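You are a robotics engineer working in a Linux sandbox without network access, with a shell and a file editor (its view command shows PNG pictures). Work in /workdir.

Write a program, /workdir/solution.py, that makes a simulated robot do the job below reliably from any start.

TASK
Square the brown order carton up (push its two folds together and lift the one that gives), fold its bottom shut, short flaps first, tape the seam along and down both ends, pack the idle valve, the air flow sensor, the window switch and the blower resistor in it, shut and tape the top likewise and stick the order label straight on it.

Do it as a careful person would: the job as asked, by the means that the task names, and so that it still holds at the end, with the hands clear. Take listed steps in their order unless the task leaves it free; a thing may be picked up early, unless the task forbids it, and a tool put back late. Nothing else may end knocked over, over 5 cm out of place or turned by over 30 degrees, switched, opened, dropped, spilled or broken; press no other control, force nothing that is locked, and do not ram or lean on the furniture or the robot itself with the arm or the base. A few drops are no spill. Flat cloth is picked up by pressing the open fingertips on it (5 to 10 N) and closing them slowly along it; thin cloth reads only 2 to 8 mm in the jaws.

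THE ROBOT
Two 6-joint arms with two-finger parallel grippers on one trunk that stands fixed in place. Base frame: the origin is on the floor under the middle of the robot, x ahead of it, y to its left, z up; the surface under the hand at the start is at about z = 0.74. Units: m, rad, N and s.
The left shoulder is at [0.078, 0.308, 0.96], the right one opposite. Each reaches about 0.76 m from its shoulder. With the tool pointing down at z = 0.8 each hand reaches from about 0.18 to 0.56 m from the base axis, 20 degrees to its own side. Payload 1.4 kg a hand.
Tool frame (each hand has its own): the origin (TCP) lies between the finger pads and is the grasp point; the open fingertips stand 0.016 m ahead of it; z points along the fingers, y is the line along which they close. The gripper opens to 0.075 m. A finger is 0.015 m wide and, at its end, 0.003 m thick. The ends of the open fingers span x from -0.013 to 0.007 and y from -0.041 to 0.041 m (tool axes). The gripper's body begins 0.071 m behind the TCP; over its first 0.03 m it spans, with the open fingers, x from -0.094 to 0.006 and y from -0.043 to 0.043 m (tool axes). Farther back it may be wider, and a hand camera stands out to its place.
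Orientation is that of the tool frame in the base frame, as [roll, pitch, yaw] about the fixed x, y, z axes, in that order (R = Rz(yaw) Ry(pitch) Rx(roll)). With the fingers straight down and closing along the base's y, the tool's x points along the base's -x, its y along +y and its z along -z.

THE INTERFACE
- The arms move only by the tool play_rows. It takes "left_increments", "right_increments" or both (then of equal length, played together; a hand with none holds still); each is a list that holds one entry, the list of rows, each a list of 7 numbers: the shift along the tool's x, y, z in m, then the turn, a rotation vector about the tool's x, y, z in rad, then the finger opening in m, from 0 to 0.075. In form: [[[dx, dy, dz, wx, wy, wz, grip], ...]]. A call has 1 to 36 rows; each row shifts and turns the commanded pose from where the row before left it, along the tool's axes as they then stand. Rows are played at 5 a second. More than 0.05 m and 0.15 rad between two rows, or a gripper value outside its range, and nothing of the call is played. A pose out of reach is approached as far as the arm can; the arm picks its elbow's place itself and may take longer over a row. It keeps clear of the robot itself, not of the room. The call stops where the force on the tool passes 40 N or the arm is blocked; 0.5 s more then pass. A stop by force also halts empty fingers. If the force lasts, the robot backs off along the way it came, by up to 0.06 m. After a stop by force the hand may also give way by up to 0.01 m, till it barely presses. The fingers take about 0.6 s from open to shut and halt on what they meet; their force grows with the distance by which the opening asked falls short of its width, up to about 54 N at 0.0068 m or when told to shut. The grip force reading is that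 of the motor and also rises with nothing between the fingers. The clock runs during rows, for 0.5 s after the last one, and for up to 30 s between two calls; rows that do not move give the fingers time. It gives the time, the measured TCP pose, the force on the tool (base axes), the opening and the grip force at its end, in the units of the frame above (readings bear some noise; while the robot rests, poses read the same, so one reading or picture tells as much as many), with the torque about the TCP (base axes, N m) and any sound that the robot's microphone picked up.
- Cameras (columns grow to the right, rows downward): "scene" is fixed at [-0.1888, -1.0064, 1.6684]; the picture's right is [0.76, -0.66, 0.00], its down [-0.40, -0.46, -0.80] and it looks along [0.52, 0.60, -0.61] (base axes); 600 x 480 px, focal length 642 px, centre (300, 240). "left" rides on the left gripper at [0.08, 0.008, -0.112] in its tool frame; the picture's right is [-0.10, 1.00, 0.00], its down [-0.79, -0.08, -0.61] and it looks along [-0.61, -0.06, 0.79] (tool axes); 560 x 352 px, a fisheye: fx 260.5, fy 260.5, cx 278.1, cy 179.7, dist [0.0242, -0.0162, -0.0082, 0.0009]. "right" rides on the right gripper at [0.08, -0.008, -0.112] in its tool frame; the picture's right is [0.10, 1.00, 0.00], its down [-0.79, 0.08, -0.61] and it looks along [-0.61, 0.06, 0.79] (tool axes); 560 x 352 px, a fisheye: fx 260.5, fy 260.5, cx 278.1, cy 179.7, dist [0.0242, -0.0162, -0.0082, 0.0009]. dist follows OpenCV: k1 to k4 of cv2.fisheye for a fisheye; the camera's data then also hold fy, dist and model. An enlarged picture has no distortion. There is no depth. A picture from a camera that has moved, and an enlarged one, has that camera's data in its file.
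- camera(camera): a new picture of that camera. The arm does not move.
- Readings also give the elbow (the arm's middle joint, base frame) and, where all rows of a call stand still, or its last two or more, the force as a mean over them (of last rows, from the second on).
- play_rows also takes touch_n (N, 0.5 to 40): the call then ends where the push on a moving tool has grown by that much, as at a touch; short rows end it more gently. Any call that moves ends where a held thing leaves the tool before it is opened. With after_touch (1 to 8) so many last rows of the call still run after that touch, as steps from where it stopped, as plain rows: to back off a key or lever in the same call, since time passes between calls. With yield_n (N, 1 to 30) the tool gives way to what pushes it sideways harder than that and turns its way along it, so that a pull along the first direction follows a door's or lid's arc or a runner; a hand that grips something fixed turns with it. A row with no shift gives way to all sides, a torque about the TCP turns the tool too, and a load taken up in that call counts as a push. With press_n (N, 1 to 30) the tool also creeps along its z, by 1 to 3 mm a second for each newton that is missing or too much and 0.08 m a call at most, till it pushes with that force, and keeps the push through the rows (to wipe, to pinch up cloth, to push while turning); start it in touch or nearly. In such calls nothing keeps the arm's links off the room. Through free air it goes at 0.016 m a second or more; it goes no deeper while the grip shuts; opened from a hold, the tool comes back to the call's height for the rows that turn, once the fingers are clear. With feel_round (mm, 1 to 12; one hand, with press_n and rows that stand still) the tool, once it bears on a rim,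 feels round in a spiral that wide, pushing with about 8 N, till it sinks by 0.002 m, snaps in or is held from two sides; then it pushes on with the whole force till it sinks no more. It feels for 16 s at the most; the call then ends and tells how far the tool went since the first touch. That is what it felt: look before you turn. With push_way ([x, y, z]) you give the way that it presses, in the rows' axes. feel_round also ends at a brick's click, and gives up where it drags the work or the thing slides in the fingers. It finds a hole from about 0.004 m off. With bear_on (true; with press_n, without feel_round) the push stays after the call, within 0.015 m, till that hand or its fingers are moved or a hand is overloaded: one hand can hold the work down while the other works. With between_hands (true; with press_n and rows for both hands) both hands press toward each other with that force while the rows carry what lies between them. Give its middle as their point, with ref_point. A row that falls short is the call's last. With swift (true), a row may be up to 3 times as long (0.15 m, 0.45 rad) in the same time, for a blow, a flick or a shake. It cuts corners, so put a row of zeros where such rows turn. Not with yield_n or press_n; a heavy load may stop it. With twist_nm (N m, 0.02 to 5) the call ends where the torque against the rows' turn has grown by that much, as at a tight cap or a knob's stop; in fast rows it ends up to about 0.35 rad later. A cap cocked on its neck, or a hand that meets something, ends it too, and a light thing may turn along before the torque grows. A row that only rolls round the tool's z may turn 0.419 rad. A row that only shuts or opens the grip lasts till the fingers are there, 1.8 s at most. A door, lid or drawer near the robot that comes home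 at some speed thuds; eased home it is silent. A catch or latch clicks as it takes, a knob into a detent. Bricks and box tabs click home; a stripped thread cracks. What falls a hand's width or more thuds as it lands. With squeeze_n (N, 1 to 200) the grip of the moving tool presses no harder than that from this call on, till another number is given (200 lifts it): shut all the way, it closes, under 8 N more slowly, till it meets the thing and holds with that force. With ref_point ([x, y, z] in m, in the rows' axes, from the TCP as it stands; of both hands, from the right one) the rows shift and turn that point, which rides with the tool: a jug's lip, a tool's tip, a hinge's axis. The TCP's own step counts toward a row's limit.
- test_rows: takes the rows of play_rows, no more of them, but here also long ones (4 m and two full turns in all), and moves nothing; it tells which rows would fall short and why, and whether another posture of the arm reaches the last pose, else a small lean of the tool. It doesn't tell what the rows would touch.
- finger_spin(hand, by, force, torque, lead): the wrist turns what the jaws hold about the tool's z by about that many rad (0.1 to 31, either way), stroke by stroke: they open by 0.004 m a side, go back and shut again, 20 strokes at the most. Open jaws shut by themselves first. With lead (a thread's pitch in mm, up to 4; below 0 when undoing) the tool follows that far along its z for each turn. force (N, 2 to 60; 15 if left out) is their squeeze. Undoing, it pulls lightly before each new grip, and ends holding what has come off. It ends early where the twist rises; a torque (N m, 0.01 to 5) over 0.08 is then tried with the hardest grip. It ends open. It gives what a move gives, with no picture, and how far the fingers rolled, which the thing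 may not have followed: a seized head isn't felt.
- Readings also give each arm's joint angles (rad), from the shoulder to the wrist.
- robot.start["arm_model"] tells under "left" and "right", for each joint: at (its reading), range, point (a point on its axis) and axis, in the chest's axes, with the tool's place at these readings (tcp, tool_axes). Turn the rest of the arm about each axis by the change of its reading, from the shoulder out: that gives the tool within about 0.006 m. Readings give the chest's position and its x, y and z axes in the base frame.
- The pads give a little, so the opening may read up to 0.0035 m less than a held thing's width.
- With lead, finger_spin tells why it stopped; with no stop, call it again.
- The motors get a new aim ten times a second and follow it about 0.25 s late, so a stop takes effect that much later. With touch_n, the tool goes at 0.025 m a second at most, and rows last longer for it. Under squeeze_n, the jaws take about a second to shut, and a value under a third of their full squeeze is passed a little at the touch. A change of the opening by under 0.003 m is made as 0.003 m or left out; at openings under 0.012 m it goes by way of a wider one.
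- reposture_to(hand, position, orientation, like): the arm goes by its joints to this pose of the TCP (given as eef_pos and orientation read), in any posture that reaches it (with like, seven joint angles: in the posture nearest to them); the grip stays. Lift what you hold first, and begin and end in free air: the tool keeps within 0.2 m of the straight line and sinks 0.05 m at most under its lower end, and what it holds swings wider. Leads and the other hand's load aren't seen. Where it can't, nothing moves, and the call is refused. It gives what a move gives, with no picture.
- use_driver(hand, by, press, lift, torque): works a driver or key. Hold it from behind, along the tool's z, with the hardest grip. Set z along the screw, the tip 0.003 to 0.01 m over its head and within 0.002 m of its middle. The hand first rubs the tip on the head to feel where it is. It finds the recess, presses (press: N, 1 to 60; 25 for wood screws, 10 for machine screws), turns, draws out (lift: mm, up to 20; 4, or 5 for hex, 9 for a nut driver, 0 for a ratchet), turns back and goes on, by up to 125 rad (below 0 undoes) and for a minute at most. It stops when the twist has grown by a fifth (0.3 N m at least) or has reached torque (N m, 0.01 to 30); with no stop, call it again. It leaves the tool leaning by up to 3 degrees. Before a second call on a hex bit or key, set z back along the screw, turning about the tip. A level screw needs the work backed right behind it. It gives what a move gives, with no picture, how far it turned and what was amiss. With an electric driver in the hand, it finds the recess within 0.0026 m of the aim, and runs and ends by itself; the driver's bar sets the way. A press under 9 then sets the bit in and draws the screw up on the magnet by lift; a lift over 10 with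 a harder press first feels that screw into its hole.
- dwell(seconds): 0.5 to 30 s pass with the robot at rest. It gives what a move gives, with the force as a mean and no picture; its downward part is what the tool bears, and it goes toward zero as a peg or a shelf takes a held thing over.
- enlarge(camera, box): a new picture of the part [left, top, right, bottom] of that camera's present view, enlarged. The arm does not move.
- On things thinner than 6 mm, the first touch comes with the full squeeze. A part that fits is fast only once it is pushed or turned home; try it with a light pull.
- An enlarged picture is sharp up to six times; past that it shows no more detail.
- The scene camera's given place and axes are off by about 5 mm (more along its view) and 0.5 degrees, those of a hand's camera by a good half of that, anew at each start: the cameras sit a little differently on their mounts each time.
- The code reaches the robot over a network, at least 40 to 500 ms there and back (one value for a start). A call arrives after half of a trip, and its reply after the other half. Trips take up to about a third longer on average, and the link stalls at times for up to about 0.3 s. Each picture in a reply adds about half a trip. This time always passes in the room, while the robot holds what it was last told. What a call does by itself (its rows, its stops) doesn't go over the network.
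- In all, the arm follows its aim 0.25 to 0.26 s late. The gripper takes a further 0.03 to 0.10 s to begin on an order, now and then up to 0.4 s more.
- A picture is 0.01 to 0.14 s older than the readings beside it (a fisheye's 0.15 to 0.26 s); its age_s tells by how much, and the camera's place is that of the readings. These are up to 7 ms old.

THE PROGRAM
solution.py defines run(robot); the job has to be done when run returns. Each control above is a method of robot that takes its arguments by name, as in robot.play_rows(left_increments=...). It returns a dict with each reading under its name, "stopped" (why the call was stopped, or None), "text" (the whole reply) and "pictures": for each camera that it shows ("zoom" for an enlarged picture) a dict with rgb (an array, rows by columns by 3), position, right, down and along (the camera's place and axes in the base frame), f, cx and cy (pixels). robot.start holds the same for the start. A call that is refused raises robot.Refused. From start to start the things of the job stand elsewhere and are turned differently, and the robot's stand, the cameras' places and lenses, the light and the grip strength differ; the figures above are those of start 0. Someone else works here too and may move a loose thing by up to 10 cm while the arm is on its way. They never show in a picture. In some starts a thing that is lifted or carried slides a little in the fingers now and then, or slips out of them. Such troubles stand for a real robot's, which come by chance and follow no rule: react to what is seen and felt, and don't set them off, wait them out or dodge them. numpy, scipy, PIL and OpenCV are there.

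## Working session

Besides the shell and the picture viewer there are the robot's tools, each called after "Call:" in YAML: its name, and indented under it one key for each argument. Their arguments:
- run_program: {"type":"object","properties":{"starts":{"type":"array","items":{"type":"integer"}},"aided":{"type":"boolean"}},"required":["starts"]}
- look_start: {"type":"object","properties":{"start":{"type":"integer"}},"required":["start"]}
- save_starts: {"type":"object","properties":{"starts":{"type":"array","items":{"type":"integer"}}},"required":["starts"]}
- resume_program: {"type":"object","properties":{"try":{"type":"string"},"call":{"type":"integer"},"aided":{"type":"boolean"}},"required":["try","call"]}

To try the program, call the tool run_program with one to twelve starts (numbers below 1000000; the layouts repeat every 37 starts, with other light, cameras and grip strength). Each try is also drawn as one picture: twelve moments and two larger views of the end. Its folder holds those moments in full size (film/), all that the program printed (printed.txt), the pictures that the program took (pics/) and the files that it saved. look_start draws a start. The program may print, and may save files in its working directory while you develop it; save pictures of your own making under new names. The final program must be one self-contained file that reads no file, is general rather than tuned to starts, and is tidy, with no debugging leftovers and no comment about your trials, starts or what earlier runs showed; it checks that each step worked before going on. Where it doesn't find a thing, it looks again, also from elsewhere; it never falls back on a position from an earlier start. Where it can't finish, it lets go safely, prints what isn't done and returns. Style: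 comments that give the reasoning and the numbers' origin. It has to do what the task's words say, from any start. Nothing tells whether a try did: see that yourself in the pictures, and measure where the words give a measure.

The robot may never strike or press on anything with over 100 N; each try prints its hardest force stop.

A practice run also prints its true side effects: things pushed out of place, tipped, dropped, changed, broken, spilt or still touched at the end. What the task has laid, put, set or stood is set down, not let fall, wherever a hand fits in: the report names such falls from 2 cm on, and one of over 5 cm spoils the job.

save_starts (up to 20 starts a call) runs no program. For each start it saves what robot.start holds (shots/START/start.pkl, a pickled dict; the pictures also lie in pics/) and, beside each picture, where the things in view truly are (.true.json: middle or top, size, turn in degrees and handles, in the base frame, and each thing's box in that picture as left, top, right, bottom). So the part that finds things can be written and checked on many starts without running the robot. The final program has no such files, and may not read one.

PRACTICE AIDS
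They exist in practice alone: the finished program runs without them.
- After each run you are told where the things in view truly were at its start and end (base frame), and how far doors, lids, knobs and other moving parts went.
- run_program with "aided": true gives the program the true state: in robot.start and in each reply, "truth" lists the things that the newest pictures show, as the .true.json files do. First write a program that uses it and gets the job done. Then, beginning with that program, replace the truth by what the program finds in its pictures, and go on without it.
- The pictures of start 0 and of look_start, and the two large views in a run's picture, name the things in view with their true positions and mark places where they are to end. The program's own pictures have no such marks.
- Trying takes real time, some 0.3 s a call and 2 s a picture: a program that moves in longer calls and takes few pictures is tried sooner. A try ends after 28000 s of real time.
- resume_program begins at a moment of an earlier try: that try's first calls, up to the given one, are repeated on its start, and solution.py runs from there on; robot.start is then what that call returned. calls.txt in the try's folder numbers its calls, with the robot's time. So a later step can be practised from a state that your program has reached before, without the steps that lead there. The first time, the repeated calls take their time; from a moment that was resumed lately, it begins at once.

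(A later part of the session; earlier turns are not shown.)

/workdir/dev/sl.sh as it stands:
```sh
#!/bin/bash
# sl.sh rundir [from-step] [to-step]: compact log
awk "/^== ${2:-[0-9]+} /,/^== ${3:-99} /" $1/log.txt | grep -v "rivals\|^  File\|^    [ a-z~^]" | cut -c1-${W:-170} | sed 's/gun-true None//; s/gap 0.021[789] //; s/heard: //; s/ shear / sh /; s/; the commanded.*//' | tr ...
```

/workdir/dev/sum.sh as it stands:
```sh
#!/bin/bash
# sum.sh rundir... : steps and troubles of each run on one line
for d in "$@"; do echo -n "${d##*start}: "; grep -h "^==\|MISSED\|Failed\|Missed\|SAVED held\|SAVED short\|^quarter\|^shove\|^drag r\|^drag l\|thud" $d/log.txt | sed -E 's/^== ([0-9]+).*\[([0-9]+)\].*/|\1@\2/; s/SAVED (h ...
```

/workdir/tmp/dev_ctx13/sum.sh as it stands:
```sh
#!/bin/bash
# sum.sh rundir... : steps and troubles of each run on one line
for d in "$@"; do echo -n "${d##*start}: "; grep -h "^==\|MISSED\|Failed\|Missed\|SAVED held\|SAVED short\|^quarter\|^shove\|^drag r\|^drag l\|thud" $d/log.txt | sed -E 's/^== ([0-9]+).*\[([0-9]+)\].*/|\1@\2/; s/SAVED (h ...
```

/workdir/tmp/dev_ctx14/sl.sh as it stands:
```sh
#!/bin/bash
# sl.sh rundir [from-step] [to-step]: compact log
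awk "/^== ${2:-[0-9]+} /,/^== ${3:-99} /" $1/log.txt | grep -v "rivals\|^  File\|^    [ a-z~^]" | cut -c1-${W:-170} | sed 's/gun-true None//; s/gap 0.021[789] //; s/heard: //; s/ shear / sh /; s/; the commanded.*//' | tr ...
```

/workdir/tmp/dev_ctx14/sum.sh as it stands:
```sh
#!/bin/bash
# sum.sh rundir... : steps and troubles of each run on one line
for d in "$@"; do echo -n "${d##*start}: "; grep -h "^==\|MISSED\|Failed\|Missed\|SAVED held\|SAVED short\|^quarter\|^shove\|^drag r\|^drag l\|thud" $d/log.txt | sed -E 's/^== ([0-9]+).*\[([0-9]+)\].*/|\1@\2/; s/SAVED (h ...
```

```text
truly, at the end (base frame, m): brown order carton middle [0.612, -0.337, 0.788], turned -51.0 degrees; idle valve middle [0.744, -0.136, 0.754], turned 99.0 degrees; air flow sensor middle [0.545, 0.094, 0.749], turned 28.0 degrees; window switch middle [0.475, 0.014, 0.752], turned -21.0 degrees; blower resistor middle [0.468, 0.131, 0.751], turned -107.0 degrees; order label middle [0.759, 0.041, 0.811], turned -128.0 degrees; brown order carton back top flap middle [0.477, -0.446, 0.884], turned to -1.3 degrees (shut 90.0, open 0.0); brown order carton left top flap middle [0.469, -0.297, 0.879], turned to 1.1 degrees (shut 90.0, open 0.0); brown order carton back wall middle [0.477, -0.446, 0.79], turned to 90.3 degrees (shut 90.0, open 0.0); brown order carton left wall middle [0.468, -0.297, 0.789], turned to 89.7 degrees (shut 90.0, open 0.0); brown order carton front top flap middle [0.612, -0.337, 0.882], turned to 0.7 degrees (shut 90.0, open 0.0); brown order carton right top flap middle [0.621, -0.486, 0.879], turned to 0.1 degrees (shut 90.0, open 0.0)
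truly, parts that move: brown order carton left bottom flap turns from 90 (shut) to 0 (open) degrees: 0 at the start, 0 to 118 on the way, 89.7 at the end; brown order carton front bottom flap turns from 90 (shut) to 0 (open) degrees: 0 at the start, -3.5 to 90.5 on the way, 89.9 at the end; brown order carton left wall turns from 90 (shut) to 0 (open) degrees: 2 at the start, 2 to 135 on the way, 89.7 at the end; brown order carton back bottom flap turns from 90 (shut) to 0 (open) degrees: 0 at the start, -8.8 to 90.3 on the way, 89.5 at the end; brown order carton back wall turns from 90 (shut) to 0 (open) degrees: 178 at the start, 45 to 178 on the way, 90.3 at the end; brown order carton left top flap turns from 90 (shut) to 0 (open) degrees: 0 at the start, 0 to 1.1 on the way, 1.1 at the end; brown order carton front top flap turns from 90 (shut) to 0 (open) degrees: 0 at the start, -0.5 to 3.1 on the way, 0.7 at the end; brown order carton back top flap turns from 90 (shut) to 0 (open) degrees: 0 at the start, -3.8 to 9.3 on the way, -1.3 at the end
FAILED step 7 a part is out of reach

start 104: the program ran to its end; ended at 1971 s after 842 calls; force stops 0; side effects: none; picture: runs/094_start104/film.png
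truly, at the start (base frame, m): brown order carton middle [0.443, -0.031, 0.742], turned -74.0 degrees; idle valve middle [0.505, 0.176, 0.758], turned 6.0 degrees; brown order carton inside top [0.4, -0.044, 0.828], turned -74.0 degrees; air flow sensor middle [0.359, 0.157, 0.753], turned 101.0 degrees; window switch middle [0.435, 0.275, 0.755], turned 8.0 degrees; blower resistor middle [0.329, 0.39, 0.755], turned 59.0 degrees; order label middle [0.571, 0.306, 0.815], turned -73.0 degrees; brown order carton left bottom flap middle [0.347, -0.023, 0.748], turned to 0.0 degrees (shut 90.0, open 0.0); brown order carton front bottom flap middle [0.353, -0.058, 0.742], turned to 0.0 degrees (shut 90.0, open 0.0); brown order carton left wall middle [0.433, 0.002, 0.748], turned to 2.0 degrees (shut 90.0, open 0.0); brown order carton back bottom flap middle [0.401, -0.221, 0.751], turned to 0.0 degrees (shut 90.0, open 0.0); brown order carton left top flap middle [0.52, 0.028, 0.748], turned to 0.0 degrees (shut 90.0, open 0.0); label feeder middle [0.596, 0.314, 0.777], turned -73.0 degrees; brown order carton front top flap middle [0.533, -0.005, 0.742], turned to 0.0 degrees (shut 90.0, open 0.0); brown order carton back wall middle [0.491, -0.194, 0.751], turned to 178.0 degrees (shut 90.0, open 0.0); brown order carton back top flap middle [0.581, -0.168, 0.751], turned to 0.0 degrees (shut 90.0, open 0.0)
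truly, at the end (base frame, m): brown order carton middle [0.602, -0.038, 0.792], turned -46.0 degrees; order label middle [0.513, -0.116, 0.845], turned -133.0 degrees
truly, parts that move: brown order carton left bottom flap turns from 90 (shut) to 0 (open) degrees: 0 at the start, 0 to 117.8 on the way, 89.7 at the end; brown order carton front bottom flap turns from 90 (shut) to 0 (open) degrees: 0 at the start, -2.1 to 90.3 on the way, 90 at the end; brown order carton left wall turns from 90 (shut) to 0 (open) degrees: 2 at the start, 2 to 135 on the way, 91.1 at the end; brown order carton back bottom flap turns from 90 (shut) to 0 (open) degrees: 0 at the start, -8.6 to 90.3 on the way, 90 at the end; brown order carton left top flap turns from 90 (shut) to 0 (open) degrees: 0 at the start, 0 to 114.7 on the way, 89.9 at the end; brown order carton front top flap turns from 90 (shut) to 0 (open) degrees: 0 at the start, -2.5 to 90.3 on the way, 90.2 at the end; brown order carton back wall turns from 90 (shut) to 0 (open) degrees: 178 at the start, 45 to 178 on the way, 88.9 at the end; brown order carton back top flap turns from 90 (shut) to 0 (open) degrees: 0 at the start, -3.4 to 90.3 on the way, 90.2 at the end
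DONE 13

start 105: the program ran to its end; ended at 228 s after 87 calls; force stops 0; side effects: none; picture: runs/094_start105/film.png
truly, at the start (base frame, m): brown order carton middle [0.43, -0.245, 0.738], turned -111.0 degrees; idle valve middle [0.652, -0.157, 0.754], turned 157.0 degrees; brown order carton inside top [0.389, -0.229, 0.824], turned -111.0 degrees; air flow sensor middle [0.375, 0.027, 0.749], turned -141.0 degrees; window switch middle [0.475, 0.12, 0.751], turned -13.0 degrees; blower resistor middle [0.476, -0.001, 0.751], turned -120.0 degrees; order label middle [0.592, 0.015, 0.811], turned -110.0 degrees; brown order carton back bottom flap middle [0.282, -0.37, 0.747], turned to 0.0 degrees (shut 90.0, open 0.0); brown order carton front bottom flap middle [0.343, -0.211, 0.738], turned to 0.0 degrees (shut 90.0, open 0.0); brown order carton left bottom flap middle [0.359, -0.18, 0.744], turned to 0.0 degrees (shut 90.0, open 0.0); brown order carton right bottom flap middle [0.272, -0.404, 0.741], turned to -0.0 degrees (shut 90.0, open 0.0); brown order carton back wall middle [0.369, -0.404, 0.747], turned to 178.0 degrees (shut 90.0, open 0.0); brown order carton left wall middle [0.443, -0.213, 0.744], turned to 2.0 degrees (shut 90.0, open 0.0); brown order carton right wall middle [0.356, -0.437, 0.741], turned to 2.0 degrees (shut 90.0, open 0.0); brown order carton back top flap middle [0.456, -0.438, 0.747], turned to 0.0 degrees (shut 90.0, open 0.0); brown order carton front top flap middle [0.518, -0.279, 0.738], turned to 0.0 degrees (shut 90.0, open 0.0)
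truly, at the end (base frame, m): brown order carton middle [0.484, -0.252, 0.869], turned -44.0 degrees; idle valve middle [0.652, -0.157, 0.754], turned 157.0 degrees; air flow sensor middle [0.375, 0.027, 0.749], turned -141.0 degrees; window switch middle [0.475, 0.12, 0.751], turned -13.0 degrees; blower resistor middle [0.476, -0.001, 0.751], turned -120.0 degrees; order label middle [0.592, 0.015, 0.811], turned -110.0 degrees; brown order carton front bottom flap middle [0.47, -0.266, 0.961], turned to 0.1 degrees (shut 90.0, open 0.0); brown order carton left bottom flap middle [0.441, -0.119, 0.975], turned to -1.3 degrees (shut 90.0, open 0.0); brown order carton right bottom flap middle [0.617, -0.289, 0.975], turned to -0.0 degrees (shut 90.0, open 0.0); brown order carton back bottom flap middle [0.585, -0.145, 0.997], turned to 3.5 degrees (shut 90.0, open 0.0)
truly, parts that move: brown order carton back bottom flap turns from 90 (shut) to 0 (open) degrees: 0 at the start, -29.1 to 20.1 on the way, 3.5 at the end; brown order carton front bottom flap turns from 90 (shut) to 0 (open) degrees: 0 at the start, 0 to 0.1 on the way, 0.1 at the end; brown order carton left bottom flap turns from 90 (shut) to 0 (open) degrees: 0 at the start, -4 to 0 on the way, -1.3 at the end; brown order carton right bottom flap turns from 90 (shut) to 0 (open) degrees: -0 at the start, -0 to -0 on the way, -0 at the end; brown order carton back wall turns from 90 (shut) to 0 (open) degrees: 178 at the start, 45 to 178 on the way, 89.7 at the end; brown order carton left wall turns from 90 (shut) to 0 (open) degrees: 2 at the start, 2 to 135 on the way, 90.3 at the end; brown order carton right wall turns from 90 (shut) to 0 (open) degrees: 2 at the start, 2 to 135 on the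 way, 90.3 at the end; brown order carton back top flap turns from 90 (shut) to 0 (open) degrees: 0 at the start, 0 to 0 on the way, 0 at the end
FAILED step 3 the carton does not stand as it should

start 106: the program ran to its end; ended at 426 s after 206 calls; force stops 0; side effects: none; picture: runs/094_start106/film.png
truly, at the start (base frame, m): brown order carton middle [0.317, -0.292, 0.74], turned -115.0 degrees; idle valve middle [0.329, 0.037, 0.756], turned 66.0 degrees; brown order carton inside top [0.276, -0.273, 0.827], turned -115.0 degrees; air flow sensor middle [0.303, -0.064, 0.751], turned 141.0 degrees; window switch middle [0.465, 0.008, 0.754], turned 18.0 degrees; blower resistor middle [0.441, -0.091, 0.753], turned -59.0 degrees; order label middle [0.567, -0.142, 0.813], turned -95.0 degrees; brown order carton left wall middle [0.332, -0.26, 0.747], turned to 2.0 degrees (shut 90.0, open 0.0); brown order carton left bottom flap middle [0.251, -0.221, 0.747], turned to 0.0 degrees (shut 90.0, open 0.0); brown order carton front bottom flap middle [0.232, -0.252, 0.74], turned to 0.0 degrees (shut 90.0, open 0.0); brown order carton left top flap middle [0.413, -0.299, 0.747], turned to 0.0 degrees (shut 90.0, open 0.0); brown order carton front top flap middle [0.401, -0.332, 0.74], turned to 0.0 degrees (shut 90.0, open 0.0); brown order carton back wall middle [0.244, -0.445, 0.75], turned to 178.0 degrees (shut 90.0, open 0.0); brown order carton back bottom flap middle [0.159, -0.405, 0.75], turned to 0.0 degrees (shut 90.0, open 0.0); brown order carton right wall middle [0.228, -0.477, 0.743], turned to 2.0 degrees (shut 90.0, open 0.0); brown order carton back top flap middle [0.328, -0.486, 0.75], turned to 0.0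 degrees (shut 90.0, open 0.0)
truly, at the end (base frame, m): brown order carton middle [0.28, -0.325, 0.74], turned -110.0 degrees; idle valve middle [0.329, 0.037, 0.756], turned 66.0 degrees; brown order carton inside top [0.238, -0.31, 0.827], turned -110.0 degrees; air flow sensor middle [0.303, -0.064, 0.751], turned 141.0 degrees; window switch middle [0.465, 0.008, 0.754], turned 18.0 degrees; blower resistor middle [0.441, -0.091, 0.753], turned -59.0 degrees; order label middle [0.567, -0.142, 0.813], turned -95.0 degrees; brown order carton back wall middle [0.221, -0.484, 0.75], turned to 178.0 degrees (shut 90.0, open 0.0); brown order carton back top flap middle [0.309, -0.517, 0.749], turned to 0.3 degrees (shut 90.0, open 0.0); brown order carton right wall middle [0.209, -0.518, 0.743], turned to 2.0 degrees (shut 90.0, open 0.0); brown order carton right top flap middle [0.294, -0.548, 0.743], turned to 0.1 degrees (shut 90.0, open 0.0); brown order carton back bottom flap middle [0.133, -0.452, 0.75], turned to -0.2 degrees (shut 90.0, open 0.0); brown order carton right bottom flap middle [0.125, -0.487, 0.743], turned to 0.4 degrees (shut 90.0, open 0.0); brown order carton front top flap middle [0.368, -0.357, 0.74], turned to 0.5 degrees (shut 90.0, open 0.0); brown order carton left wall middle [0.292, -0.292, 0.747], turned to 2.0 degrees (shut 90.0, open 0.0); brown order carton left top flap middle [0.376, -0.323, 0.747], turned to -0.5 degrees (shut 90.0, open 0.0)
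truly, parts that move: brown order carton left wall turns from 90 (shut) to 0 (open) degrees: 2 at the start, 2 to 17.7 on the way, 2 at the end; brown order carton left bottom flap turns from 90 (shut) to 0 (open) degrees: 0 at the start, -6.3 to 0 on the way, -0.4 at the end; brown order carton front bottom flap turns from 90 (shut) to 0 (open) degrees: 0 at the start, 0 to 7.1 on the way, 0.4 at the end; brown order carton left top flap turns from 90 (shut) to 0 (open) degrees: 0 at the start, -1.1 to 0.1 on the way, -0.5 at the end; brown order carton front top flap turns from 90 (shut) to 0 (open) degrees: 0 at the start, 0 to 0.6 on the way, 0.5 at the end; brown order carton back wall turns from 90 (shut) to 0 (open) degrees: 178 at the start, 162.3 to 178 on the way, 178 at the end; brown order carton back bottom flap turns from 90 (shut) to 0 (open) degrees: 0 at the start, -0.4 to 0.4 on the way, -0.2 at the end; brown order carton right wall turns from 90 (shut) to 0 (open) degrees: 2 at the start, 2 to 17.7 on the way, 2 at the end
FAILED step 2 the carton does not open

start 107: the program ran to its end; ended at 1910 s after 727 calls; force stops 0; side effects: none; picture: runs/094_start107/film.png
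truly, at the start (base frame, m): brown order carton middle [0.416, -0.252, 0.749], turned -111.0 degrees; idle valve middle [0.541, 0.183, 0.765], turned 51.0 degrees; brown order carton inside top [0.375, -0.236, 0.836], turned -111.0 degrees; air flow sensor middle [0.28, -0.064, 0.76], turned 168.0 degrees; window switch middle [0.384, 0.014, 0.763], turned -33.0 degrees; blower resistor middle [0.377, 0.18, 0.762], turned 53.0 degrees; order label middle [0.587, -0.064, 0.822], turned -89.0 degrees; brown order carton left bottom flap middle [0.345, -0.187, 0.756], turned to 0.0 degrees (shut 90.0, open 0.0); brown order carton front bottom flap middle [0.329, -0.218, 0.749], turned to 0.0 degrees (shut 90.0, open 0.0); brown order carton left wall middle [0.429, -0.219, 0.756], turned to 2.0 degrees (shut 90.0, open 0.0); brown order carton back bottom flap middle [0.268, -0.376, 0.759], turned to 0.0 degrees (shut 90.0, open 0.0); brown order carton right bottom flap middle [0.259, -0.411, 0.752], turned to -0.0 degrees (shut 90.0, open 0.0); brown order carton back wall middle [0.355, -0.41, 0.759], turned to 178.0 degrees (shut 90.0, open 0.0); brown order carton left top flap middle [0.513, -0.252, 0.756], turned to 0.0 degrees (shut 90.0, open 0.0); brown order carton front top flap middle [0.504, -0.286, 0.749], turned to 0.0 degrees (shut 90.0, open 0.0); brown order carton right wall middle [0.342, -0.443, 0.752], turned to 2.0 degrees (shut 90.0, open 0.0)
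truly, at the end (base frame, m): brown order carton middle [0.489, -0.208, 0.8], turned -60.0 degrees; order label middle [0.449, -0.232, 0.852], turned -150.0 degrees; brown order carton back top flap middle [0.376, -0.273, 0.85], turned to 90.1 degrees (shut 90.0, open 0.0); brown order carton right top flap middle [0.453, -0.32, 0.845], turned to 92.6 degrees (shut 90.0, open 0.0); brown order carton back wall middle [0.338, -0.295, 0.8], turned to 90.2 degrees (shut 90.0, open 0.0); red tape gun middle [0.339, -0.619, 0.776], turned 1.0 degrees; brown order carton right wall middle [0.474, -0.357, 0.8], turned to 89.8 degrees (shut 90.0, open 0.0); brown order carton front top flap middle [0.452, -0.23, 0.85], turned to 89.9 degrees (shut 90.0, open 0.0); brown order carton left top flap middle [0.375, -0.183, 0.847], turned to 89.8 degrees (shut 90.0, open 0.0)
truly, parts that move: brown order carton left bottom flap turns from 90 (shut) to 0 (open) degrees: 0 at the start, 0 to 118.8 on the way, 89.7 at the end; brown order carton front bottom flap turns from 90 (shut) to 0 (open) degrees: 0 at the start, -4.1 to 90.4 on the way, 90 at the end; brown order carton left wall turns from 90 (shut) to 0 (open) degrees: 2 at the start, 2 to 135 on the way, 89.8 at the end; brown order carton back bottom flap turns from 90 (shut) to 0 (open) degrees: 0 at the start, -8.4 to 90.3 on the way, 90 at the end; brown order carton right bottom flap turns from 90 (shut) to 0 (open) degrees: -0 at the start, -1.2 to 156.9 on the way, 89.7 at the end; brown order carton back wall turns from 90 (shut) to 0 (open) degrees: 178 at the start, 45 to 178 on the way, 90.2 at the end; brown order carton left top flap turns from 90 (shut) to 0 (open) degrees: 0 at the start, 0 to 120.7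 on the way, 89.8 at the end; brown order carton front top flap turns from 90 (shut) to 0 (open) degrees: 0 at the start, -0.8 to 90.3 on the way, 89.9 at the end
DONE 13

start 108: the program ran to its end; ended at 1462 s after 679 calls; force stops 0; side effects: none; picture: runs/094_start108/film.png
truly, at the start (base frame, m): brown order carton middle [0.537, -0.177, 0.752], turned -98.0 degrees; idle valve middle [0.399, 0.016, 0.768], turned 36.0 degrees; brown order carton inside top [0.493, -0.171, 0.838], turned -98.0 degrees; air flow sensor middle [0.507, 0.263, 0.763], turned 56.0 degrees; window switch middle [0.354, -0.161, 0.765], turned 85.0 degrees; blower resistor middle [0.429, 0.109, 0.765], turned -3.0 degrees; order label middle [0.654, 0.08, 0.825], turned -104.0 degrees; brown order carton left bottom flap middle [0.453, -0.13, 0.759], turned to 0.0 degrees (shut 90.0, open 0.0); brown order carton front bottom flap middle [0.444, -0.164, 0.752], turned to 0.0 degrees (shut 90.0, open 0.0); brown order carton back bottom flap middle [0.42, -0.332, 0.761], turned to 0.0 degrees (shut 90.0, open 0.0); brown order carton left wall middle [0.542, -0.142, 0.759], turned to 2.0 degrees (shut 90.0, open 0.0); brown order carton right bottom flap middle [0.419, -0.367, 0.755], turned to -0.0 degrees (shut 90.0, open 0.0); brown order carton back wall middle [0.513, -0.345, 0.761], turned to 178.0 degrees (shut 90.0, open 0.0); brown order carton right wall middle [0.508, -0.38, 0.755], turned to 2.0 degrees (shut 90.0, open 0.0); brown order carton left top flap middle [0.631, -0.155, 0.759], turned to 0.0 degrees (shut 90.0, open 0.0); brown order carton front top flap middle [0.63, -0.19, 0.752], turned to 0.0 degrees (shut 90.0, open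 0.0)
truly, at the end (base frame, m): brown order carton middle [0.475, -0.011, 0.802], turned -23.0 degrees; order label middle [0.654, 0.08, 0.825], turned -104.0 degrees; brown order carton front top flap middle [0.461, -0.043, 0.879], turned to 53.2 degrees (shut 90.0, open 0.0); brown order carton back top flap middle [0.419, -0.138, 0.879], turned to 52.9 degrees (shut 90.0, open 0.0); brown order carton left top flap middle [0.367, -0.061, 0.85], turned to 88.2 degrees (shut 90.0, open 0.0)
truly, parts that move: brown order carton left bottom flap turns from 90 (shut) to 0 (open) degrees: 0 at the start, 0 to 121.4 on the way, 89.7 at the end; brown order carton front bottom flap turns from 90 (shut) to 0 (open) degrees: 0 at the start, -5.9 to 90.4 on the way, 90 at the end; brown order carton back bottom flap turns from 90 (shut) to 0 (open) degrees: 0 at the start, -14.6 to 90.3 on the way, 90 at the end; brown order carton left wall turns from 90 (shut) to 0 (open) degrees: 2 at the start, 2 to 135 on the way, 90.9 at the end; brown order carton right bottom flap turns from 90 (shut) to 0 (open) degrees: -0 at the start, -1.2 to 158.2 on the way, 89.7 at the end; brown order carton back wall turns from 90 (shut) to 0 (open) degrees: 178 at the start, 45 to 178 on the way, 89.1 at the end; brown order carton right wall turns from 90 (shut) to 0 (open) degrees: 2 at the start, 2 to 135 on the way, 90.9 at the end; brown order carton left top flap turns from 90 (shut) to 0 (open) degrees: 0 at the start, 0 to 120.2 on the way, 88.2 at the end
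FAILED step 9 the tape gun is not in sight

start 109: the program ran to its end; ended at 1928 s after 829 calls; force stops 0; side effects: none; picture: runs/094_start109/film.png
truly, at the start (base frame, m): brown order carton middle [0.435, -0.222, 0.735], turned -79.0 degrees; idle valve middle [0.542, -0.047, 0.751], turned 12.0 degrees; brown order carton inside top [0.392, -0.23, 0.822], turned -79.0 degrees; air flow sensor middle [0.44, 0.021, 0.746], turned -8.0 degrees; window switch middle [0.53, 0.214, 0.749], turned 117.0 degrees; blower resistor middle [0.534, 0.096, 0.748], turned 2.0 degrees; order label middle [0.703, 0.036, 0.808], turned -66.0 degrees; brown order carton left bottom flap middle [0.341, -0.204, 0.742], turned to 0.0 degrees (shut 90.0, open 0.0); brown order carton front bottom flap middle [0.343, -0.239, 0.735], turned to 0.0 degrees (shut 90.0, open 0.0); brown order carton left wall middle [0.429, -0.187, 0.742], turned to 2.0 degrees (shut 90.0, open 0.0); brown order carton left top flap middle [0.517, -0.171, 0.742], turned to 0.0 degrees (shut 90.0, open 0.0); brown order carton front top flap middle [0.528, -0.205, 0.735], turned to 0.0 degrees (shut 90.0, open 0.0); brown order carton back bottom flap middle [0.374, -0.406, 0.745], turned to 0.0 degrees (shut 90.0, open 0.0); brown order carton back wall middle [0.466, -0.389, 0.745], turned to 178.0 degrees (shut 90.0, open 0.0); brown order carton right bottom flap middle [0.384, -0.44, 0.738], turned to -0.0 degrees (shut 90.0, open 0.0); brown order carton back top flap middle [0.559, -0.372, 0.745], turned to 0.0 degrees (shut 90.0, open 0.0)
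truly, at the end (base frame, m): brown order carton middle [0.529, -0.137, 0.786], turned -53.0 degrees; order label middle [0.424, -0.214, 0.838], turned -142.0 degrees; brown order carton back top flap middle [0.425, -0.215, 0.836], turned to 90.2 degrees (shut 90.0, open 0.0); brown order carton back wall middle [0.39, -0.241, 0.786], turned to 90.1 degrees (shut 90.0, open 0.0); brown order carton right top flap middle [0.507, -0.252, 0.828], turned to 95.4 degrees (shut 90.0, open 0.0)
truly, parts that move: brown order carton left bottom flap turns from 90 (shut) to 0 (open) degrees: 0 at the start, 0 to 120.7 on the way, 89.7 at the end; brown order carton front bottom flap turns from 90 (shut) to 0 (open) degrees: 0 at the start, -1.4 to 90.4 on the way, 90 at the end; brown order carton left wall turns from 90 (shut) to 0 (open) degrees: 2 at the start, 2 to 135 on the way, 89.9 at the end; brown order carton left top flap turns from 90 (shut) to 0 (open) degrees: 0 at the start, 0 to 122.5 on the way, 89.9 at the end; brown order carton front top flap turns from 90 (shut) to 0 (open) degrees: 0 at the start, -0.5 to 90.3 on the way, 90 at the end; brown order carton back bottom flap turns from 90 (shut) to 0 (open) degrees: 0 at the start, -14.4 to 90.3 on the way, 90 at the end; brown order carton back wall turns from 90 (shut) to 0 (open) degrees: 178 at the start, 45 to 178 on the way, 90.1 at the end; brown order carton right bottom flap turns from 90 (shut) to 0 (open) degrees: -0 at the start, -1.2 to 157.3 on the way, 89.7 at the end
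DONE 13

start 110: the program ran to its end; ended at 1662 s after 702 calls; force stops 0; side effects: none; picture: runs/094_start110/film.png
truly, at the start (base frame, m): brown order carton middle [0.341, -0.238, 0.748], turned -59.0 degrees; idle valve middle [0.395, 0.064, 0.764], turned 153.0 degrees; brown order carton inside top [0.303, -0.261, 0.834], turned -59.0 degrees; air flow sensor middle [0.277, 0.03, 0.759], turned 16.0 degrees; window switch middle [0.394, -0.031, 0.761], turned -163.0 degrees; blower resistor middle [0.444, 0.166, 0.761], turned 11.0 degrees; order label middle [0.628, -0.067, 0.821], turned -54.0 degrees; brown order carton left wall middle [0.323, -0.208, 0.755], turned to 2.0 degrees (shut 90.0, open 0.0); brown order carton front bottom flap middle [0.261, -0.286, 0.748], turned to 0.0 degrees (shut 90.0, open 0.0); brown order carton left bottom flap middle [0.246, -0.254, 0.755], turned to 0.0 degrees (shut 90.0, open 0.0); brown order carton back wall middle [0.429, -0.384, 0.757], turned to 178.0 degrees (shut 90.0, open 0.0); brown order carton back bottom flap middle [0.348, -0.432, 0.757], turned to 0.0 degrees (shut 90.0, open 0.0); brown order carton front top flap middle [0.422, -0.19, 0.748], turned to 0.0 degrees (shut 90.0, open 0.0); brown order carton left top flap middle [0.4, -0.162, 0.755], turned to 0.0 degrees (shut 90.0, open 0.0); brown order carton back top flap middle [0.509, -0.335, 0.757], turned to 0.0 degrees (shut 90.0, open 0.0); red tape gun middle [0.433, -0.606, 0.775], turned 12.0 degrees
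truly, at the end (base frame, m): brown order carton middle [0.457, -0.233, 0.798], turned -38.0 degrees; order label middle [0.429, -0.267, 0.851], turned -129.0 degrees; brown order carton back top flap middle [0.377, -0.336, 0.849], turned to 90.1 degrees (shut 90.0, open 0.0); brown order carton back wall middle [0.351, -0.37, 0.798], turned to 90.1 degrees (shut 90.0, open 0.0); brown order carton left top flap middle [0.342, -0.254, 0.845], turned to 89.9 degrees (shut 90.0, open 0.0); brown order carton right top flap middle [0.466, -0.35, 0.845], turned to 89.9 degrees (shut 90.0, open 0.0); brown order carton front top flap middle [0.43, -0.267, 0.849], turned to 90.1 degrees (shut 90.0, open 0.0); brown order carton left wall middle [0.307, -0.227, 0.798], turned to 89.9 degrees (shut 90.0, open 0.0); brown order carton right wall middle [0.5, -0.377, 0.798], turned to 89.9 degrees (shut 90.0, open 0.0); red tape gun middle [0.429, -0.61, 0.775], turned 13.0 degrees
truly, parts that move: brown order carton left wall turns from 90 (shut) to 0 (open) degrees: 2 at the start, 2 to 135 on the way, 89.9 at the end; brown order carton front bottom flap turns from 90 (shut) to 0 (open) degrees: 0 at the start, -3.7 to 90.5 on the way, 90 at the end; brown order carton left bottom flap turns from 90 (shut) to 0 (open) degrees: 0 at the start, 0 to 117.6 on the way, 89.7 at the end; brown order carton back wall turns from 90 (shut) to 0 (open) degrees: 178 at the start, 45 to 178 on the way, 90.1 at the end; brown order carton back bottom flap turns from 90 (shut) to 0 (open) degrees: 0 at the start, -19.9 to 90.3 on the way, 90 at the end; brown order carton front top flap turns from 90 (shut) to 0 (open) degrees: 0 at the start, -0.2 to 90.3 on the way, 90.1 at the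 end; brown order carton left top flap turns from 90 (shut) to 0 (open) degrees: 0 at the start, 0 to 119.9 on the way, 89.9 at the end; brown order carton back top flap turns from 90 (shut) to 0 (open) degrees: 0 at the start, -3.4 to 90.3 on the way, 90.1 at the end
DONE 13

start 111: the program ran to its end; ended at 989 s after 456 calls; force stops 0; side effects: none; picture: runs/094_start111/film.png
truly, at the start (base frame, m): brown order carton middle [0.544, -0.247, 0.736], turned -95.0 degrees; idle valve middle [0.576, -0.059, 0.752], turned -118.0 degrees; brown order carton inside top [0.499, -0.244, 0.822], turned -95.0 degrees; air flow sensor middle [0.454, 0.025, 0.747], turned -39.0 degrees; window switch middle [0.559, 0.168, 0.749], turned -175.0 degrees; blower resistor middle [0.638, 0.113, 0.749], turned -89.0 degrees; order label middle [0.75, -0.075, 0.809], turned -99.0 degrees; brown order carton front bottom flap middle [0.45, -0.239, 0.736], turned to 0.0 degrees (shut 90.0, open 0.0); brown order carton back bottom flap middle [0.436, -0.409, 0.745], turned to 0.0 degrees (shut 90.0, open 0.0); brown order carton left bottom flap middle [0.457, -0.205, 0.742], turned to 0.0 degrees (shut 90.0, open 0.0); brown order carton back wall middle [0.529, -0.417, 0.745], turned to 178.0 degrees (shut 90.0, open 0.0); brown order carton left wall middle [0.547, -0.212, 0.742], turned to 2.0 degrees (shut 90.0, open 0.0); brown order carton front top flap middle [0.637, -0.256, 0.736], turned to 0.0 degrees (shut 90.0, open 0.0); brown order carton left top flap middle [0.636, -0.22, 0.742], turned to 0.0 degrees (shut 90.0, open 0.0); brown order carton back top flap middle [0.623, -0.425, 0.745], turned to 0.0 degrees (shut 90.0,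 open 0.0); red tape gun middle [0.542, -0.605, 0.763], turned 5.0 degrees
truly, at the end (base frame, m): brown order carton middle [0.64, -0.246, 0.909], turned -138.0 degrees; idle valve middle [0.581, -0.043, 0.752], turned -99.0 degrees; air flow sensor middle [0.454, 0.025, 0.747], turned -39.0 degrees; window switch middle [0.559, 0.168, 0.749], turned -175.0 degrees; blower resistor middle [0.638, 0.113, 0.749], turned -89.0 degrees; order label middle [0.75, -0.075, 0.809], turned -99.0 degrees; brown order carton right top flap middle [0.49, -0.26, 0.823], turned to 0.9 degrees (shut 90.0, open 0.0); brown order carton right wall middle [0.55, -0.327, 0.822], turned to 89.7 degrees (shut 90.0, open 0.0)
truly, parts that move: brown order carton front bottom flap turns from 90 (shut) to 0 (open) degrees: 0 at the start, -2.4 to 90.3 on the way, 90.1 at the end; brown order carton back bottom flap turns from 90 (shut) to 0 (open) degrees: 0 at the start, -8.2 to 90.3 on the way, 90.1 at the end; brown order carton left bottom flap turns from 90 (shut) to 0 (open) degrees: 0 at the start, 0 to 119.7 on the way, 89.9 at the end; brown order carton back wall turns from 90 (shut) to 0 (open) degrees: 178 at the start, 45 to 178 on the way, 90.3 at the end; brown order carton left wall turns from 90 (shut) to 0 (open) degrees: 2 at the start, 2 to 135 on the way, 89.7 at the end; brown order carton front top flap turns from 90 (shut) to 0 (open) degrees: 0 at the start, -2.2 to 8.6 on the way, 0.8 at the end; brown order carton left top flap turns from 90 (shut) to 0 (open) degrees: 0 at the start, 0 to 1.7 on the way, 1.1 at the end; brown order carton back top flap turns from 90 (shut) to 0 (open) degrees: 0 at the start, -2.4 to 4.3 on the way, 0.9 at the end
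FAILED step 6 the left arm cannot reach
```

```bash
cd /workdir; dev/sum.sh runs/094_start* | cut -c1-520; grep -v "=> ok" tmp/dry_all.txt | cut -c1-300; wc -l tmp/dry_all.txt
```

```text
100:  |0@0 |1@29 |2@55 dragx2 |3@99 |4@114 short |5@197 |6@273 shove quarterx2 |7@313 F(the carton does not stand as it should)
101:  |0@0 |1@29 |2@29 |3@93 |4@108 short |5@189 shove |6@295 shovex3 quarterx2 |7@357 dragx2 M(a part has been moved) |8@571 shove short |9@641 |10@724 |11@752 |12@785
102:  |0@0 |1@29 |2@57 |3@83 |4@98 short |5@178 M(the right arm finds no clear way) |6@284 shovex2 quarter shove quarter |7@347 F(the carton cannot be brought within reac)
103:  |0@0 |1@29 |2@29 dragx2 |3@73 |4@104 short |5@170 M(stopped in row 5 (right hand): the) |6@301 shovex2 quarterx2 |7@353 dragx7 F(a part is out of reach)
104:  |0@0 |1@29 |2@59 dragx2 |3@101 |4@117 short |5@184 |6@264 shovex2 quarterx2 |7@321 M(stopped in row 5 (right hand): the) |8@495 short |9@562 M(stopped in row 1 (right hand): the) shovex2 |10@727 |11@756 |12@791
105:  |0@0 |1@29 |2@29 |3@55 F(the carton does not stand as it should)
106:  |0@0 |1@29 |2@29 F(the carton does not open)
107:  |0@0 |1@29 |2@57 dragx2 |3@99 |4@115 short |5@195 |6@279 shove quarterx2 |7@325 M(a part has been moved) |8@468 short |9@535 |10@618 |11@648 |12@676
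108:  |0@0 |1@29 |2@29 dragx2 |3@73 |4@120 short |5@185 shove |6@296 shove quarterx2 |7@338 M(stopped in row 1 (left hand): the ) |8@461 short |9@526 M(the long flaps do not shut) M(stopped in row 9 (right hand): the) drag M(stopped in row 8 (right hand): the) F(stopped in row 8 (right hand): the held ) F(the tape gun is not in sight)
109:  |0@0 |1@29 |2@60 dragx2 |3@104 |4@119 short |5@187 |6@270 shove quarterx2 |7@316 drag M(a part has been moved) |8@487 M(stopped in row 11 (right hand): th) shovex3 short |9@622 |10@724 |11@751 |12@779
110:  |0@0 |1@29 |2@57 dragx2 |3@99 |4@114 short |5@195 |6@274 shove quarterx2 |7@318 M(a part has been moved) |8@428 short |9@500 |10@582 |11@610 shove |12@650
111:  |0@0 |1@29 |2@58 dragx2 |3@101 |4@117 short |5@179 |6@282 shovex2 quarter shove quarter shove quarterx3 M(the left arm cannot reach) quarter M(the left arm cannot reach) quarter M(the left arm cannot reach) quarter M(the left arm cannot reach) quarter M(the left arm cannot reach) quarter M(the left arm cannot reach) quarter F(the left arm cannot reach)
14: besideL 27.9, SHOVE13, SHOVE13, SHOVE13, SHOVE13, MISSED(left arm cannot reach in stick_label>lay_label), MISSED(left arm cannot reach in stick_label>lay_label), MISSED(left arm cannot reach in stick_label>lay_label), MISSED(left arm cannot reach in stick_label>lay_label), MISSED(left arm cannot
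17 tmp/dry_all.txt
```

```bash
cd /workdir; cat dev/m_carry.py
```

```text
# ------------------------------------------------------------------ carrying and turning the carton

class Carrying(Folding):

    def places(self, yaws):
        """Frames in which the carton would stand on the table, and the room round each."""
        frames = all_standing(np.arange(0.3, 0.63, 0.02), np.arange(-0.5, 0.2, 0.025), yaws, self.table + self.carton.height)
        room = self.room_round(frames, hull(self.carton.height))
        return frames[room > 0.02], room[room > 0.02]

    def carried(self, place):
        """The carton's frames on its way to a place, in sixths, its lowest corner 0.025 over the table."""
        middle, points = pose(-WALL / 2 * Z), hull(self.carton.height).corners()
        frames = [between(self.carton.frame @ middle, place @ middle, t) @ inv(middle) for t in np.linspace(0, 1, 7)]
        return np.array([pose((self.table + 0.025 - at(frame, points)[:, 2].min()) * Z) @ frame for frame in frames] + [place])

    def pinches(self):
        """The best holds on the middle of a long flap, where a lift does not shear the carton. Of a lying carton
        it is the upper one; the jaws may meet it up to 45 degrees too steep, for they tip the carton up anyway."""
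        carton, found = self.carton, []
        lying = carton.frame[2, 2] < 0.5
        holds = grid((-0.025, 0, 0.025), range(-70, 71, 10), (1, -1))
        for side, edge, sixths in product(SIDES, SIDES, range(4 if lying else 1)):
            if carton.crease(edge)[2, 3] > self.table + 0.05:
                meets, grips = (astride(holds, carton, edge, 0, lean, FLAP - BITE) for lean in (-15 * sixths, 0))
                boxes = self.boxes("carton") + carton.boxes(**{edge: 180})
                costs = np.maximum(*(self.strain(side, pose(back * carton.frame[:3, 2]) @ meets, boxes, opening=0.045, alone=True)[1]
                                     for back in (0, 0.04)))
                costs += 10 * np.abs(holds[:, 0]) + (holds[:, 1] / 100) ** 2 + 0.1 * sixths ** 2
                found += [(costs[k], side, sixths, meets[k], inv(carton.frame) @ grips[k]) for k in np.argsort(costs)[:20]]
        return [pinch for pinch in found if pinch[0] < min(pinch[0] for pinch in found) + 2]

    def plan_carry(self, goal):
        """The hold and the way that bring the carton nearest to the goal."""
        carton, yaw = self.carton, heading(self.carton.frame[:3, 0])
        goal = goal @ pose(R=rot(Z, 180 * (goal[:3, 0] @ carton.frame[:3, 0] < 0)))
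        places = np.concatenate([[goal], self.places(yaw + np.arange(-60, 61, 20))[0]])
        shortfall, plans = remoteness(places, goal), []
        shortfall = 8 * shortfall + (shortfall > 0.005)
        for cost, side, sixths, meet, grip in self.pinches():
            room = inverse(side, pose(0.05 * Z) @ places @ grip)[1]
            for k in np.argsort(shortfall + over(0.2 - room, 0.12)).take([0, 1, 5, 25, 125], mode="clip"):
                frames = self.carried(places[k])[sixths:]
                worst = self.strain(side, frames @ grip, self.boxes("carton"), opening=0, alone=True)[1].max()
                cramped = over(0.025 - self.room_round(frames[1:], hull(carton.height), 1).min(), 0.015)
                plans.append((cost + worst + cramped + shortfall[k], side, meet, grip, frames))
        return min(plans, key=lambda plan: plan[0])

    def carry_towards(self, goal):
        """Take the carton by a long flap, stand it up if it lies, and carry it as near to the goal as one hold allows."""
        carton = self.carton
        cost, side, meet, grip, frames = self.plan_carry(goal)
        arm, askew = self.arm[side], apart(meet, carton.frame @ grip)[1]
        note(self, side, [meet, frames[-1] @ grip], [cost, 1000 + np.degrees(askew), 1000 + remoteness(frames[-1], goal)])
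        self.make_room(side)
        self.go(side, pose(0.04 * carton.frame[:3, 2]) @ meet, 0.045)
        self.settle(side, within=0.003)
        self.line({side: meet}, pace=0.012)
        # Jaws that meet the flap askew bend it up as they shut, so they rise meanwhile.
        gap = 2 * CARD + BITE * np.tan(askew)
        self.set_grip(side, gap, 2, squeeze_n=30)
        self.line({side: pose((FLAP - BITE) * np.sin(askew) * Z) @ meet}, pace=0.005, grip={side: (gap, 0)})
        self.grasp(side, (CARD / 4, 3 * CARD), 30)
        trace(self, side, 'pinch %.4f' % arm.gap)
        arm.weight = CARTON_WEIGHT
        try:
            self.line({side: list(frames[:-1] @ grip)}, pace=0.018)
            trace(self, side, 'over %.4f' % arm.gap)
            self.line({side: frames[-1] @ grip}, pace=0.008)
        finally:
            carton.frame = arm.tool @ inv(grip)
        arm.empty()
        self.set_grip(side, 0.04)
        self.line({side: pose(0.045 * Z) @ arm.aim})
        self.expect(Carton(frames[-1] @ pose(R=rot(Z, 180 * (frames[-1][:3, 0] @ goal[:3, 0] < 0))), carton.height, carton.shear, carton.folded))

    def move_towards(self, goal):
        if self.packed or self.carton.folded[RIGHT]:              # too heavy to hang by a flap, or without a standing one
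            return self.shove_carton(goal)
        try:
            self.carry_towards(goal)
            self.find_carton(shear=5)
        except Missed:
            self.find_fallen(2)

    def find_fallen(self, count):
        """It lies on one of that many sides."""
        self.carton, *rivals = self.carton.resting(self.table)[:count]
        self.expect(self.carton)
        self.let_go()
        self.find_carton(rivals, shear=5)

    def plan_turn(self, frame, pivot, goal):
        """Where the fingertips go on the short walls, the moves that they make together, and the cost."""
        start, end, axis = at(frame, pivot), at(goal, pivot), frame[:3, 0]
        reach = np.hypot(SHORT / 2 + CARD + abs(pivot[1]), self.carton.height + pivot[2])
        moves = [pose(), pose((*end[:2], self.table + reach + 0.015) - start), pose(end - start)]
        tips, costs = {}, []
        for side in SIDES:
            outward = axis * np.sign(axis[1] * FOOT[side][1])
            spot = start + (LONG / 2 + CARD) * outward
            R = attitudes(side, spot, range(-30, 81, 10), range(-70, 71, 10))
            R = R[rise(R, outward) > 8]
            # The carton swings round, so the hand keeps behind the whole plane of its wall.
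            balls = hand_balls(0)[6:]
            R = R[(((balls[:, :3] - TIP) @ np.swapaxes(R, 1, 2)) @ outward - balls[:, 3]).min(1) > 0.008]
            off = pose(0.025 * outward)
            tips[side], cost = self.easiest(side, poking(spot, R, outward), moves + [off, moves[-1] @ off], self.boxes("carton"),
                                            over(25 - rise(R, outward), 25), opening=0, alone=True)
            costs.append(cost)
        return tips, moves, max(costs)

    def quarter_turn(self, pivot, goal):
        """Two fingertips take the carton by its short walls, off its balance, and lift: it swings round under them."""
        carton, axis = self.carton, self.carton.frame[:3, 0]
        tips, moves, cost = self.plan_turn(carton.frame, pivot, goal)
        outward = {side: axis * np.sign(axis[1] * FOOT[side][1]) for side in SIDES}
        note(self, RIGHT, [tips[RIGHT]], [cost])
        self.go_both({side: pose(0.025 * outward[side]) @ tips[side] for side in SIDES})
        self.settle(*SIDES)
        self.line(tips, pace=0.005)
        self.stay(SIDES, 4, push={side: -10 * outward[side] for side in SIDES})       # the joints' give takes 3 N of it
        for arm in self.arm.values():
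            arm.weight, arm.weight_at = CARTON_WEIGHT / 2, TIP
        self.line({side: moves[1] @ tips[side] for side in SIDES}, pace=0.006, rest=5)
        trace(self, LEFT, 'up'); trace(self, RIGHT, 'up'); TRACE and box_true(self)
        self.line({side: moves[2] @ tips[side] for side in SIDES}, pace=0.006)
        for arm in self.arm.values():
            arm.weight = 0
        self.stay(SIDES, 6, push=dict.fromkeys(SIDES, 0 * Z))
        self.line({side: pose(0.025 * outward[side]) @ moves[2] @ tips[side] for side in SIDES}, pace=0.012)
        self.expect(Carton(goal, carton.height, carton.shear, carton.folded))

    def onto_side(self, frame):
        """The pivot, level with the balance of the carton, that lays it on a long wall in its place, and how it then lies."""
        height = self.carton.height
        return (0, -0.06, -0.064), frame @ pose((0, height / 2, SHORT / 2 + CARD - height), rot(X, -90))

    def turning_cost(self, frame):
        return self.plan_turn(frame, *self.onto_side(frame))[2] + over(0.06 - self.room_round(frame[None], hull(self.carton.height))[0], 0.04)

    def turn_upright(self):
        """The taped bottom makes the carton stiff enough to be held between two fingertips. First it is shoved
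        round until its ends face the two hands."""
        for attempt in range(12):
            before, frame, height = self.carton, self.carton.frame, self.carton.height
            if frame[2, 2] < -0.5:
                return self.expect(Carton(frame @ pose(-WALL * Z, rot(X, 180)), WALL + CARD / 2))
            if frame[2, 2] > 0.5:
                places, room = self.places(range(-95, -69, 5))
                places = places[np.argsort(over(0.08 - room, 0.04) + 8 * remoteness(places, frame))[:60:5]]
                goal = self.better_place(frame, places, self.turning_cost, 0.2 * 1.5 ** attempt)
                if goal is not None:
                    self.shove_carton(goal)
                    continue
                save(self, 'shoved')
                self.quarter_turn(*self.onto_side(frame))
            else:
                way = np.sign(frame[2, 1])
                self.quarter_turn((0, 0, 0.012 - WALL), frame @ pose((0, -way * (SHORT + CARD) / 2, -height / 2), rot(X, 90 * way)))
            self.find_carton([before] + [carton for carton in self.carton.resting(self.table)[1:] if carton.frame[2, 2] < -0.5])
        raise Failed("the carton cannot be turned over")
```

```bash
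cd /workdir; for s in 102 111; do dev/sl.sh runs/094_start$s 6 7 | sed 's/shove [lr][a-z]*\[[^|]*|//g' | cut -c1-3300; echo; done
```

```text
== 6 turning it over [284] t=684| cost here 126.5 best 0.3| shove from [0.44 -0.244] -45 to [0.392 -0.281] -61 goal [0.44 -0.25] -80| seen [293] t=719 match 0.990 [0.395 -0.276 0.879] yaw -63.5 sh 0.0 moved [3 5] | true lw=89 [-12 2 -5] 0.5| cost here 2.5 best 0.3| shove from [0.395 -0.276] -64 to [0.45 -0.253] -72 goal [0.46 -0.275] -70| seen [302] t=745 match 0.989 [0.446 -0.256 0.879] yaw -74.1 sh 0.0 moved [-5 -3] | true lw=89 [-11 1 -5] 1.0| cost here 0.0 best 0.0|SAVED shoved after call 302 t=745|quarter_turn right[0] [(-27, 58, 36)]| l up err [3 -25 33] [-5 4 -1]| r up err [-10 28 6] [-6 4 0]| t=771.5 bbf=90 fbf=90 lbf=90 rbf=90 lw=89 box [0.487 -0.225 0.883] yaw -80.5 z [-0 -0 -1]| seen [320] t=784 match 0.991 [0.453 -0.191 0.879] yaw -93.2 sh 0.0 moved [-34 53] | true lw=89 [-12 8 -4] -3.0| cost here 2.1 best 0.2| shove from [0.453 -0.191] -93 to [0.449 -0.251] -93 goal [0.46 -0.25] -95| seen [329] t=809 match 0.997 [0.45 -0.247 0.879] yaw -93.2 sh 0.0 moved [0 4] | true lw=89 [-10 -0 -5] -0.5| cost here 0.0 best 0.0|SAVED shoved_329 after call 329 t=809|quarter_turn right[0] [(-9, 52, -36)]| l up err [-2 -10 13] [-8 12 -2]| r up err [-4 7 4] [-8 -4 -3]| t=833.0 bbf=90 fbf=90 lbf=90 rbf=90 lw=89 box [0.495 -0.252 0.883] yaw -92.9 z [-0.99 0.05 0.11]| seen [347] t=845 match 0.953 [0.455 -0.246 0.796] yaw -92.9 sh 0.0 moved [-38 4] | true lw=89 [-51 4 -43] 1.4|SAVED s7 after call 347 t=845|== 7 packing the parts [347] t=845|

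== 6 turning it over [282] t=606| cost here 159.2 best 0.4| shove from [0.471 -0.242] -47 to [0.522 -0.316] -65 goal [0.5 -0.275] -80| seen [290] t=627 match 0.992 [0.531 -0.31 0.865] yaw -67.6 sh 0.0 moved [9 6] | true lw=89 [8 16 -5] 1.0| cost here 108.1 best 0.2| shove from [0.531 -0.31 ] -68 to [0.516 -0.262] -77 goal [0.52 -0.3 ] -85| seen [298] t=646 match 0.985 [0.503 -0.267 0.865] yaw -81.3 sh 0.0 moved [-12 -5] | true lw=89 [9 13 -6] 0.9| cost here 0.2 best 0.2|SAVED shoved after call 298 t=646|quarter_turn right[0] [(-19, 63, 50)]| l up err [-15 -34 32] [-8 6 -1]| r up err [-6 35 9] [-6 6 0]| t=668.4 bbf=90 fbf=90 lbf=90 rbf=90 lw=90 box [0.509 -0.248 0.87 ] yaw -83.0 z [-0 -0 -1]| seen [316] t=679 match 0.994 [0.499 -0.191 0.865] yaw -94.8 sh 0.0 moved [-47 70] | true lw=90 [4 16 -5] 1.5| cost here 2.3 best 0.3| shove from [0.499 -0.191] -95 to [0.492 -0.271] -95 goal [0.5 -0.275] -95| seen [325] t=707 match 0.995 [0.493 -0.271 0.865] yaw -94.8 sh 0.0 moved [1 -0] | true lw=90 [7 12 -6] 2.0| cost here 0.0 best 0.0|SAVED shoved_325 after call 325 t=707|quarter_turn right[0] [(-11, 52, 20)]| l up err [-36 -42 33] [-10 5 -1]| r up err [-1 40 22] [-7 6 0]| t=732.4 bbf=90 fbf=90 lbf=90 rbf=90 lw=90 box [0.491 -0.252 0.87 ] yaw -98.5 z [-0 0 -1]| seen [342] t=743 match 0.996 [0.519 -0.189 0.865] yaw -99.8 sh 0.0 moved [-16 85] | true lw=90 [4 17 -5] 1.2| cost here 2.3 best 0.3| shove from [0.519 -0.189] -100 to [0.504 -0.278] -100 goal [0.5 -0.275] -95| seen [351] t=768 match 0.997 [0.505 -0.275 0.865] yaw -100.7 sh 0.0 moved [1 3] | true lw=90 [7 14 -5] 0.8| cost here 0.0 best 0.0|SAVED shoved_351 after call 351 t=768|quarter_turn right[0] [(-13, 52, 34)]| l up err [-46 -44 24] [-9 6 0]| r up err [0 35 20] [-7 5 -1]| t=791.0 bbf=90 fbf=90 lbf=90 rbf=90 lw=90 box [0.507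 -0.263 0.87 ] yaw -103.1 z [-0 0 -1]| seen [369] t=802 match 0.996 [0.539 -0.192 0.865] yaw -107.4 sh 0.0 moved [-8 91] | true lw=90 [8 25 -5] -0.8| cost here 2.3 best 2.3|SAVED shoved_369 after call 369 t=802|quarter_turn right[0] [(-1, 44, 44)]| l up err [-48 -49 22] [-9 3 -0]| r up err [1 44 19] [-9 4 -1]| t=824.9 bbf=90 fbf=90 lbf=90 rbf=90 lw=90 box [0.64 -0.26 0.822] yaw -129.8 z [-0.77 0.64 0 ]| seen [387] t=836 match 0.989 [0.646 -0.227 0.818] yaw -136.5 sh 0.0 moved [67 -22] | true lw=90 [5 21 -4] -0.6|quarter_turn right[387.2] [(-8, 52, 70)]|MISSED the left arm cannot reach| seen [396] t=857 match 0.988 [0.648 -0.23 0.818] yaw -136.7 sh 0.0 moved [2 -3] | true lw=90 [8 16 -4] 1.2|quarter_turn right[405.63] [(-7, 52, 70)]|MISSED the left arm cannot reach| seen [406] t=879 match 0.986 [0.648 -0.23 0.818] yaw -136.3 sh 0.0 moved [0 -1] | true lw=90 [8 15 -4] 1.7|quarter_turn right[403.01] [(-7, 52, 70)]|MISSED the left arm cannot reach| seen [416] t=902 match 0.986 [0.648 -0.23 0.818] yaw -136.4 sh 0.0 moved [-1 0] | true lw=90 [7 16 -4] 1.5|quarter_turn right[400.78] [(-7, 52, 70)]|MISSED the left arm cannot reach| seen [426] t=924 match 0.985 [0.648 -0.231 0.818] yaw -136.4 sh 0.0 moved [1 -0] | true lw=90 [8 15 -4] 1.6|quarter_turn right[404.45] [(-7, 52, 70)]|MISSED the left arm cannot reach| seen [436] t=946 match 0.986 [0.648 -0.23 0.818] yaw -136.2 sh 0.0 moved [-0 0] | true lw=90 [8 15 -4] 1.8|quarter_turn right[400.21] [(-7, 52, 70)]|MISSED the left arm 
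```

```bash
cd /workdir; for d in runs/094_start* runs/082_start*; do echo -n "${d: -3} "; dev/sl.sh $d 6 6 | tr '|' '\n' | grep -E "quarter_turn| up err| box " | sed 's/quarter_turn right//; s/t=.*box.*yaw/yaw/; s/ up err//' | head -8 | tr '\n' ' ' | cut -c1-330; echo; done 2>/dev/null | grep -v "^... $"; ls runs/094_start111/film
```

```text
00_0s.png
01_42s.png
02_101s.png
03_157s.png
04_252s.png
05_408s.png
06_529s.png
07_601s.png
08_668s.png
09_775s.png
10_916s.png
11_989s.png
```

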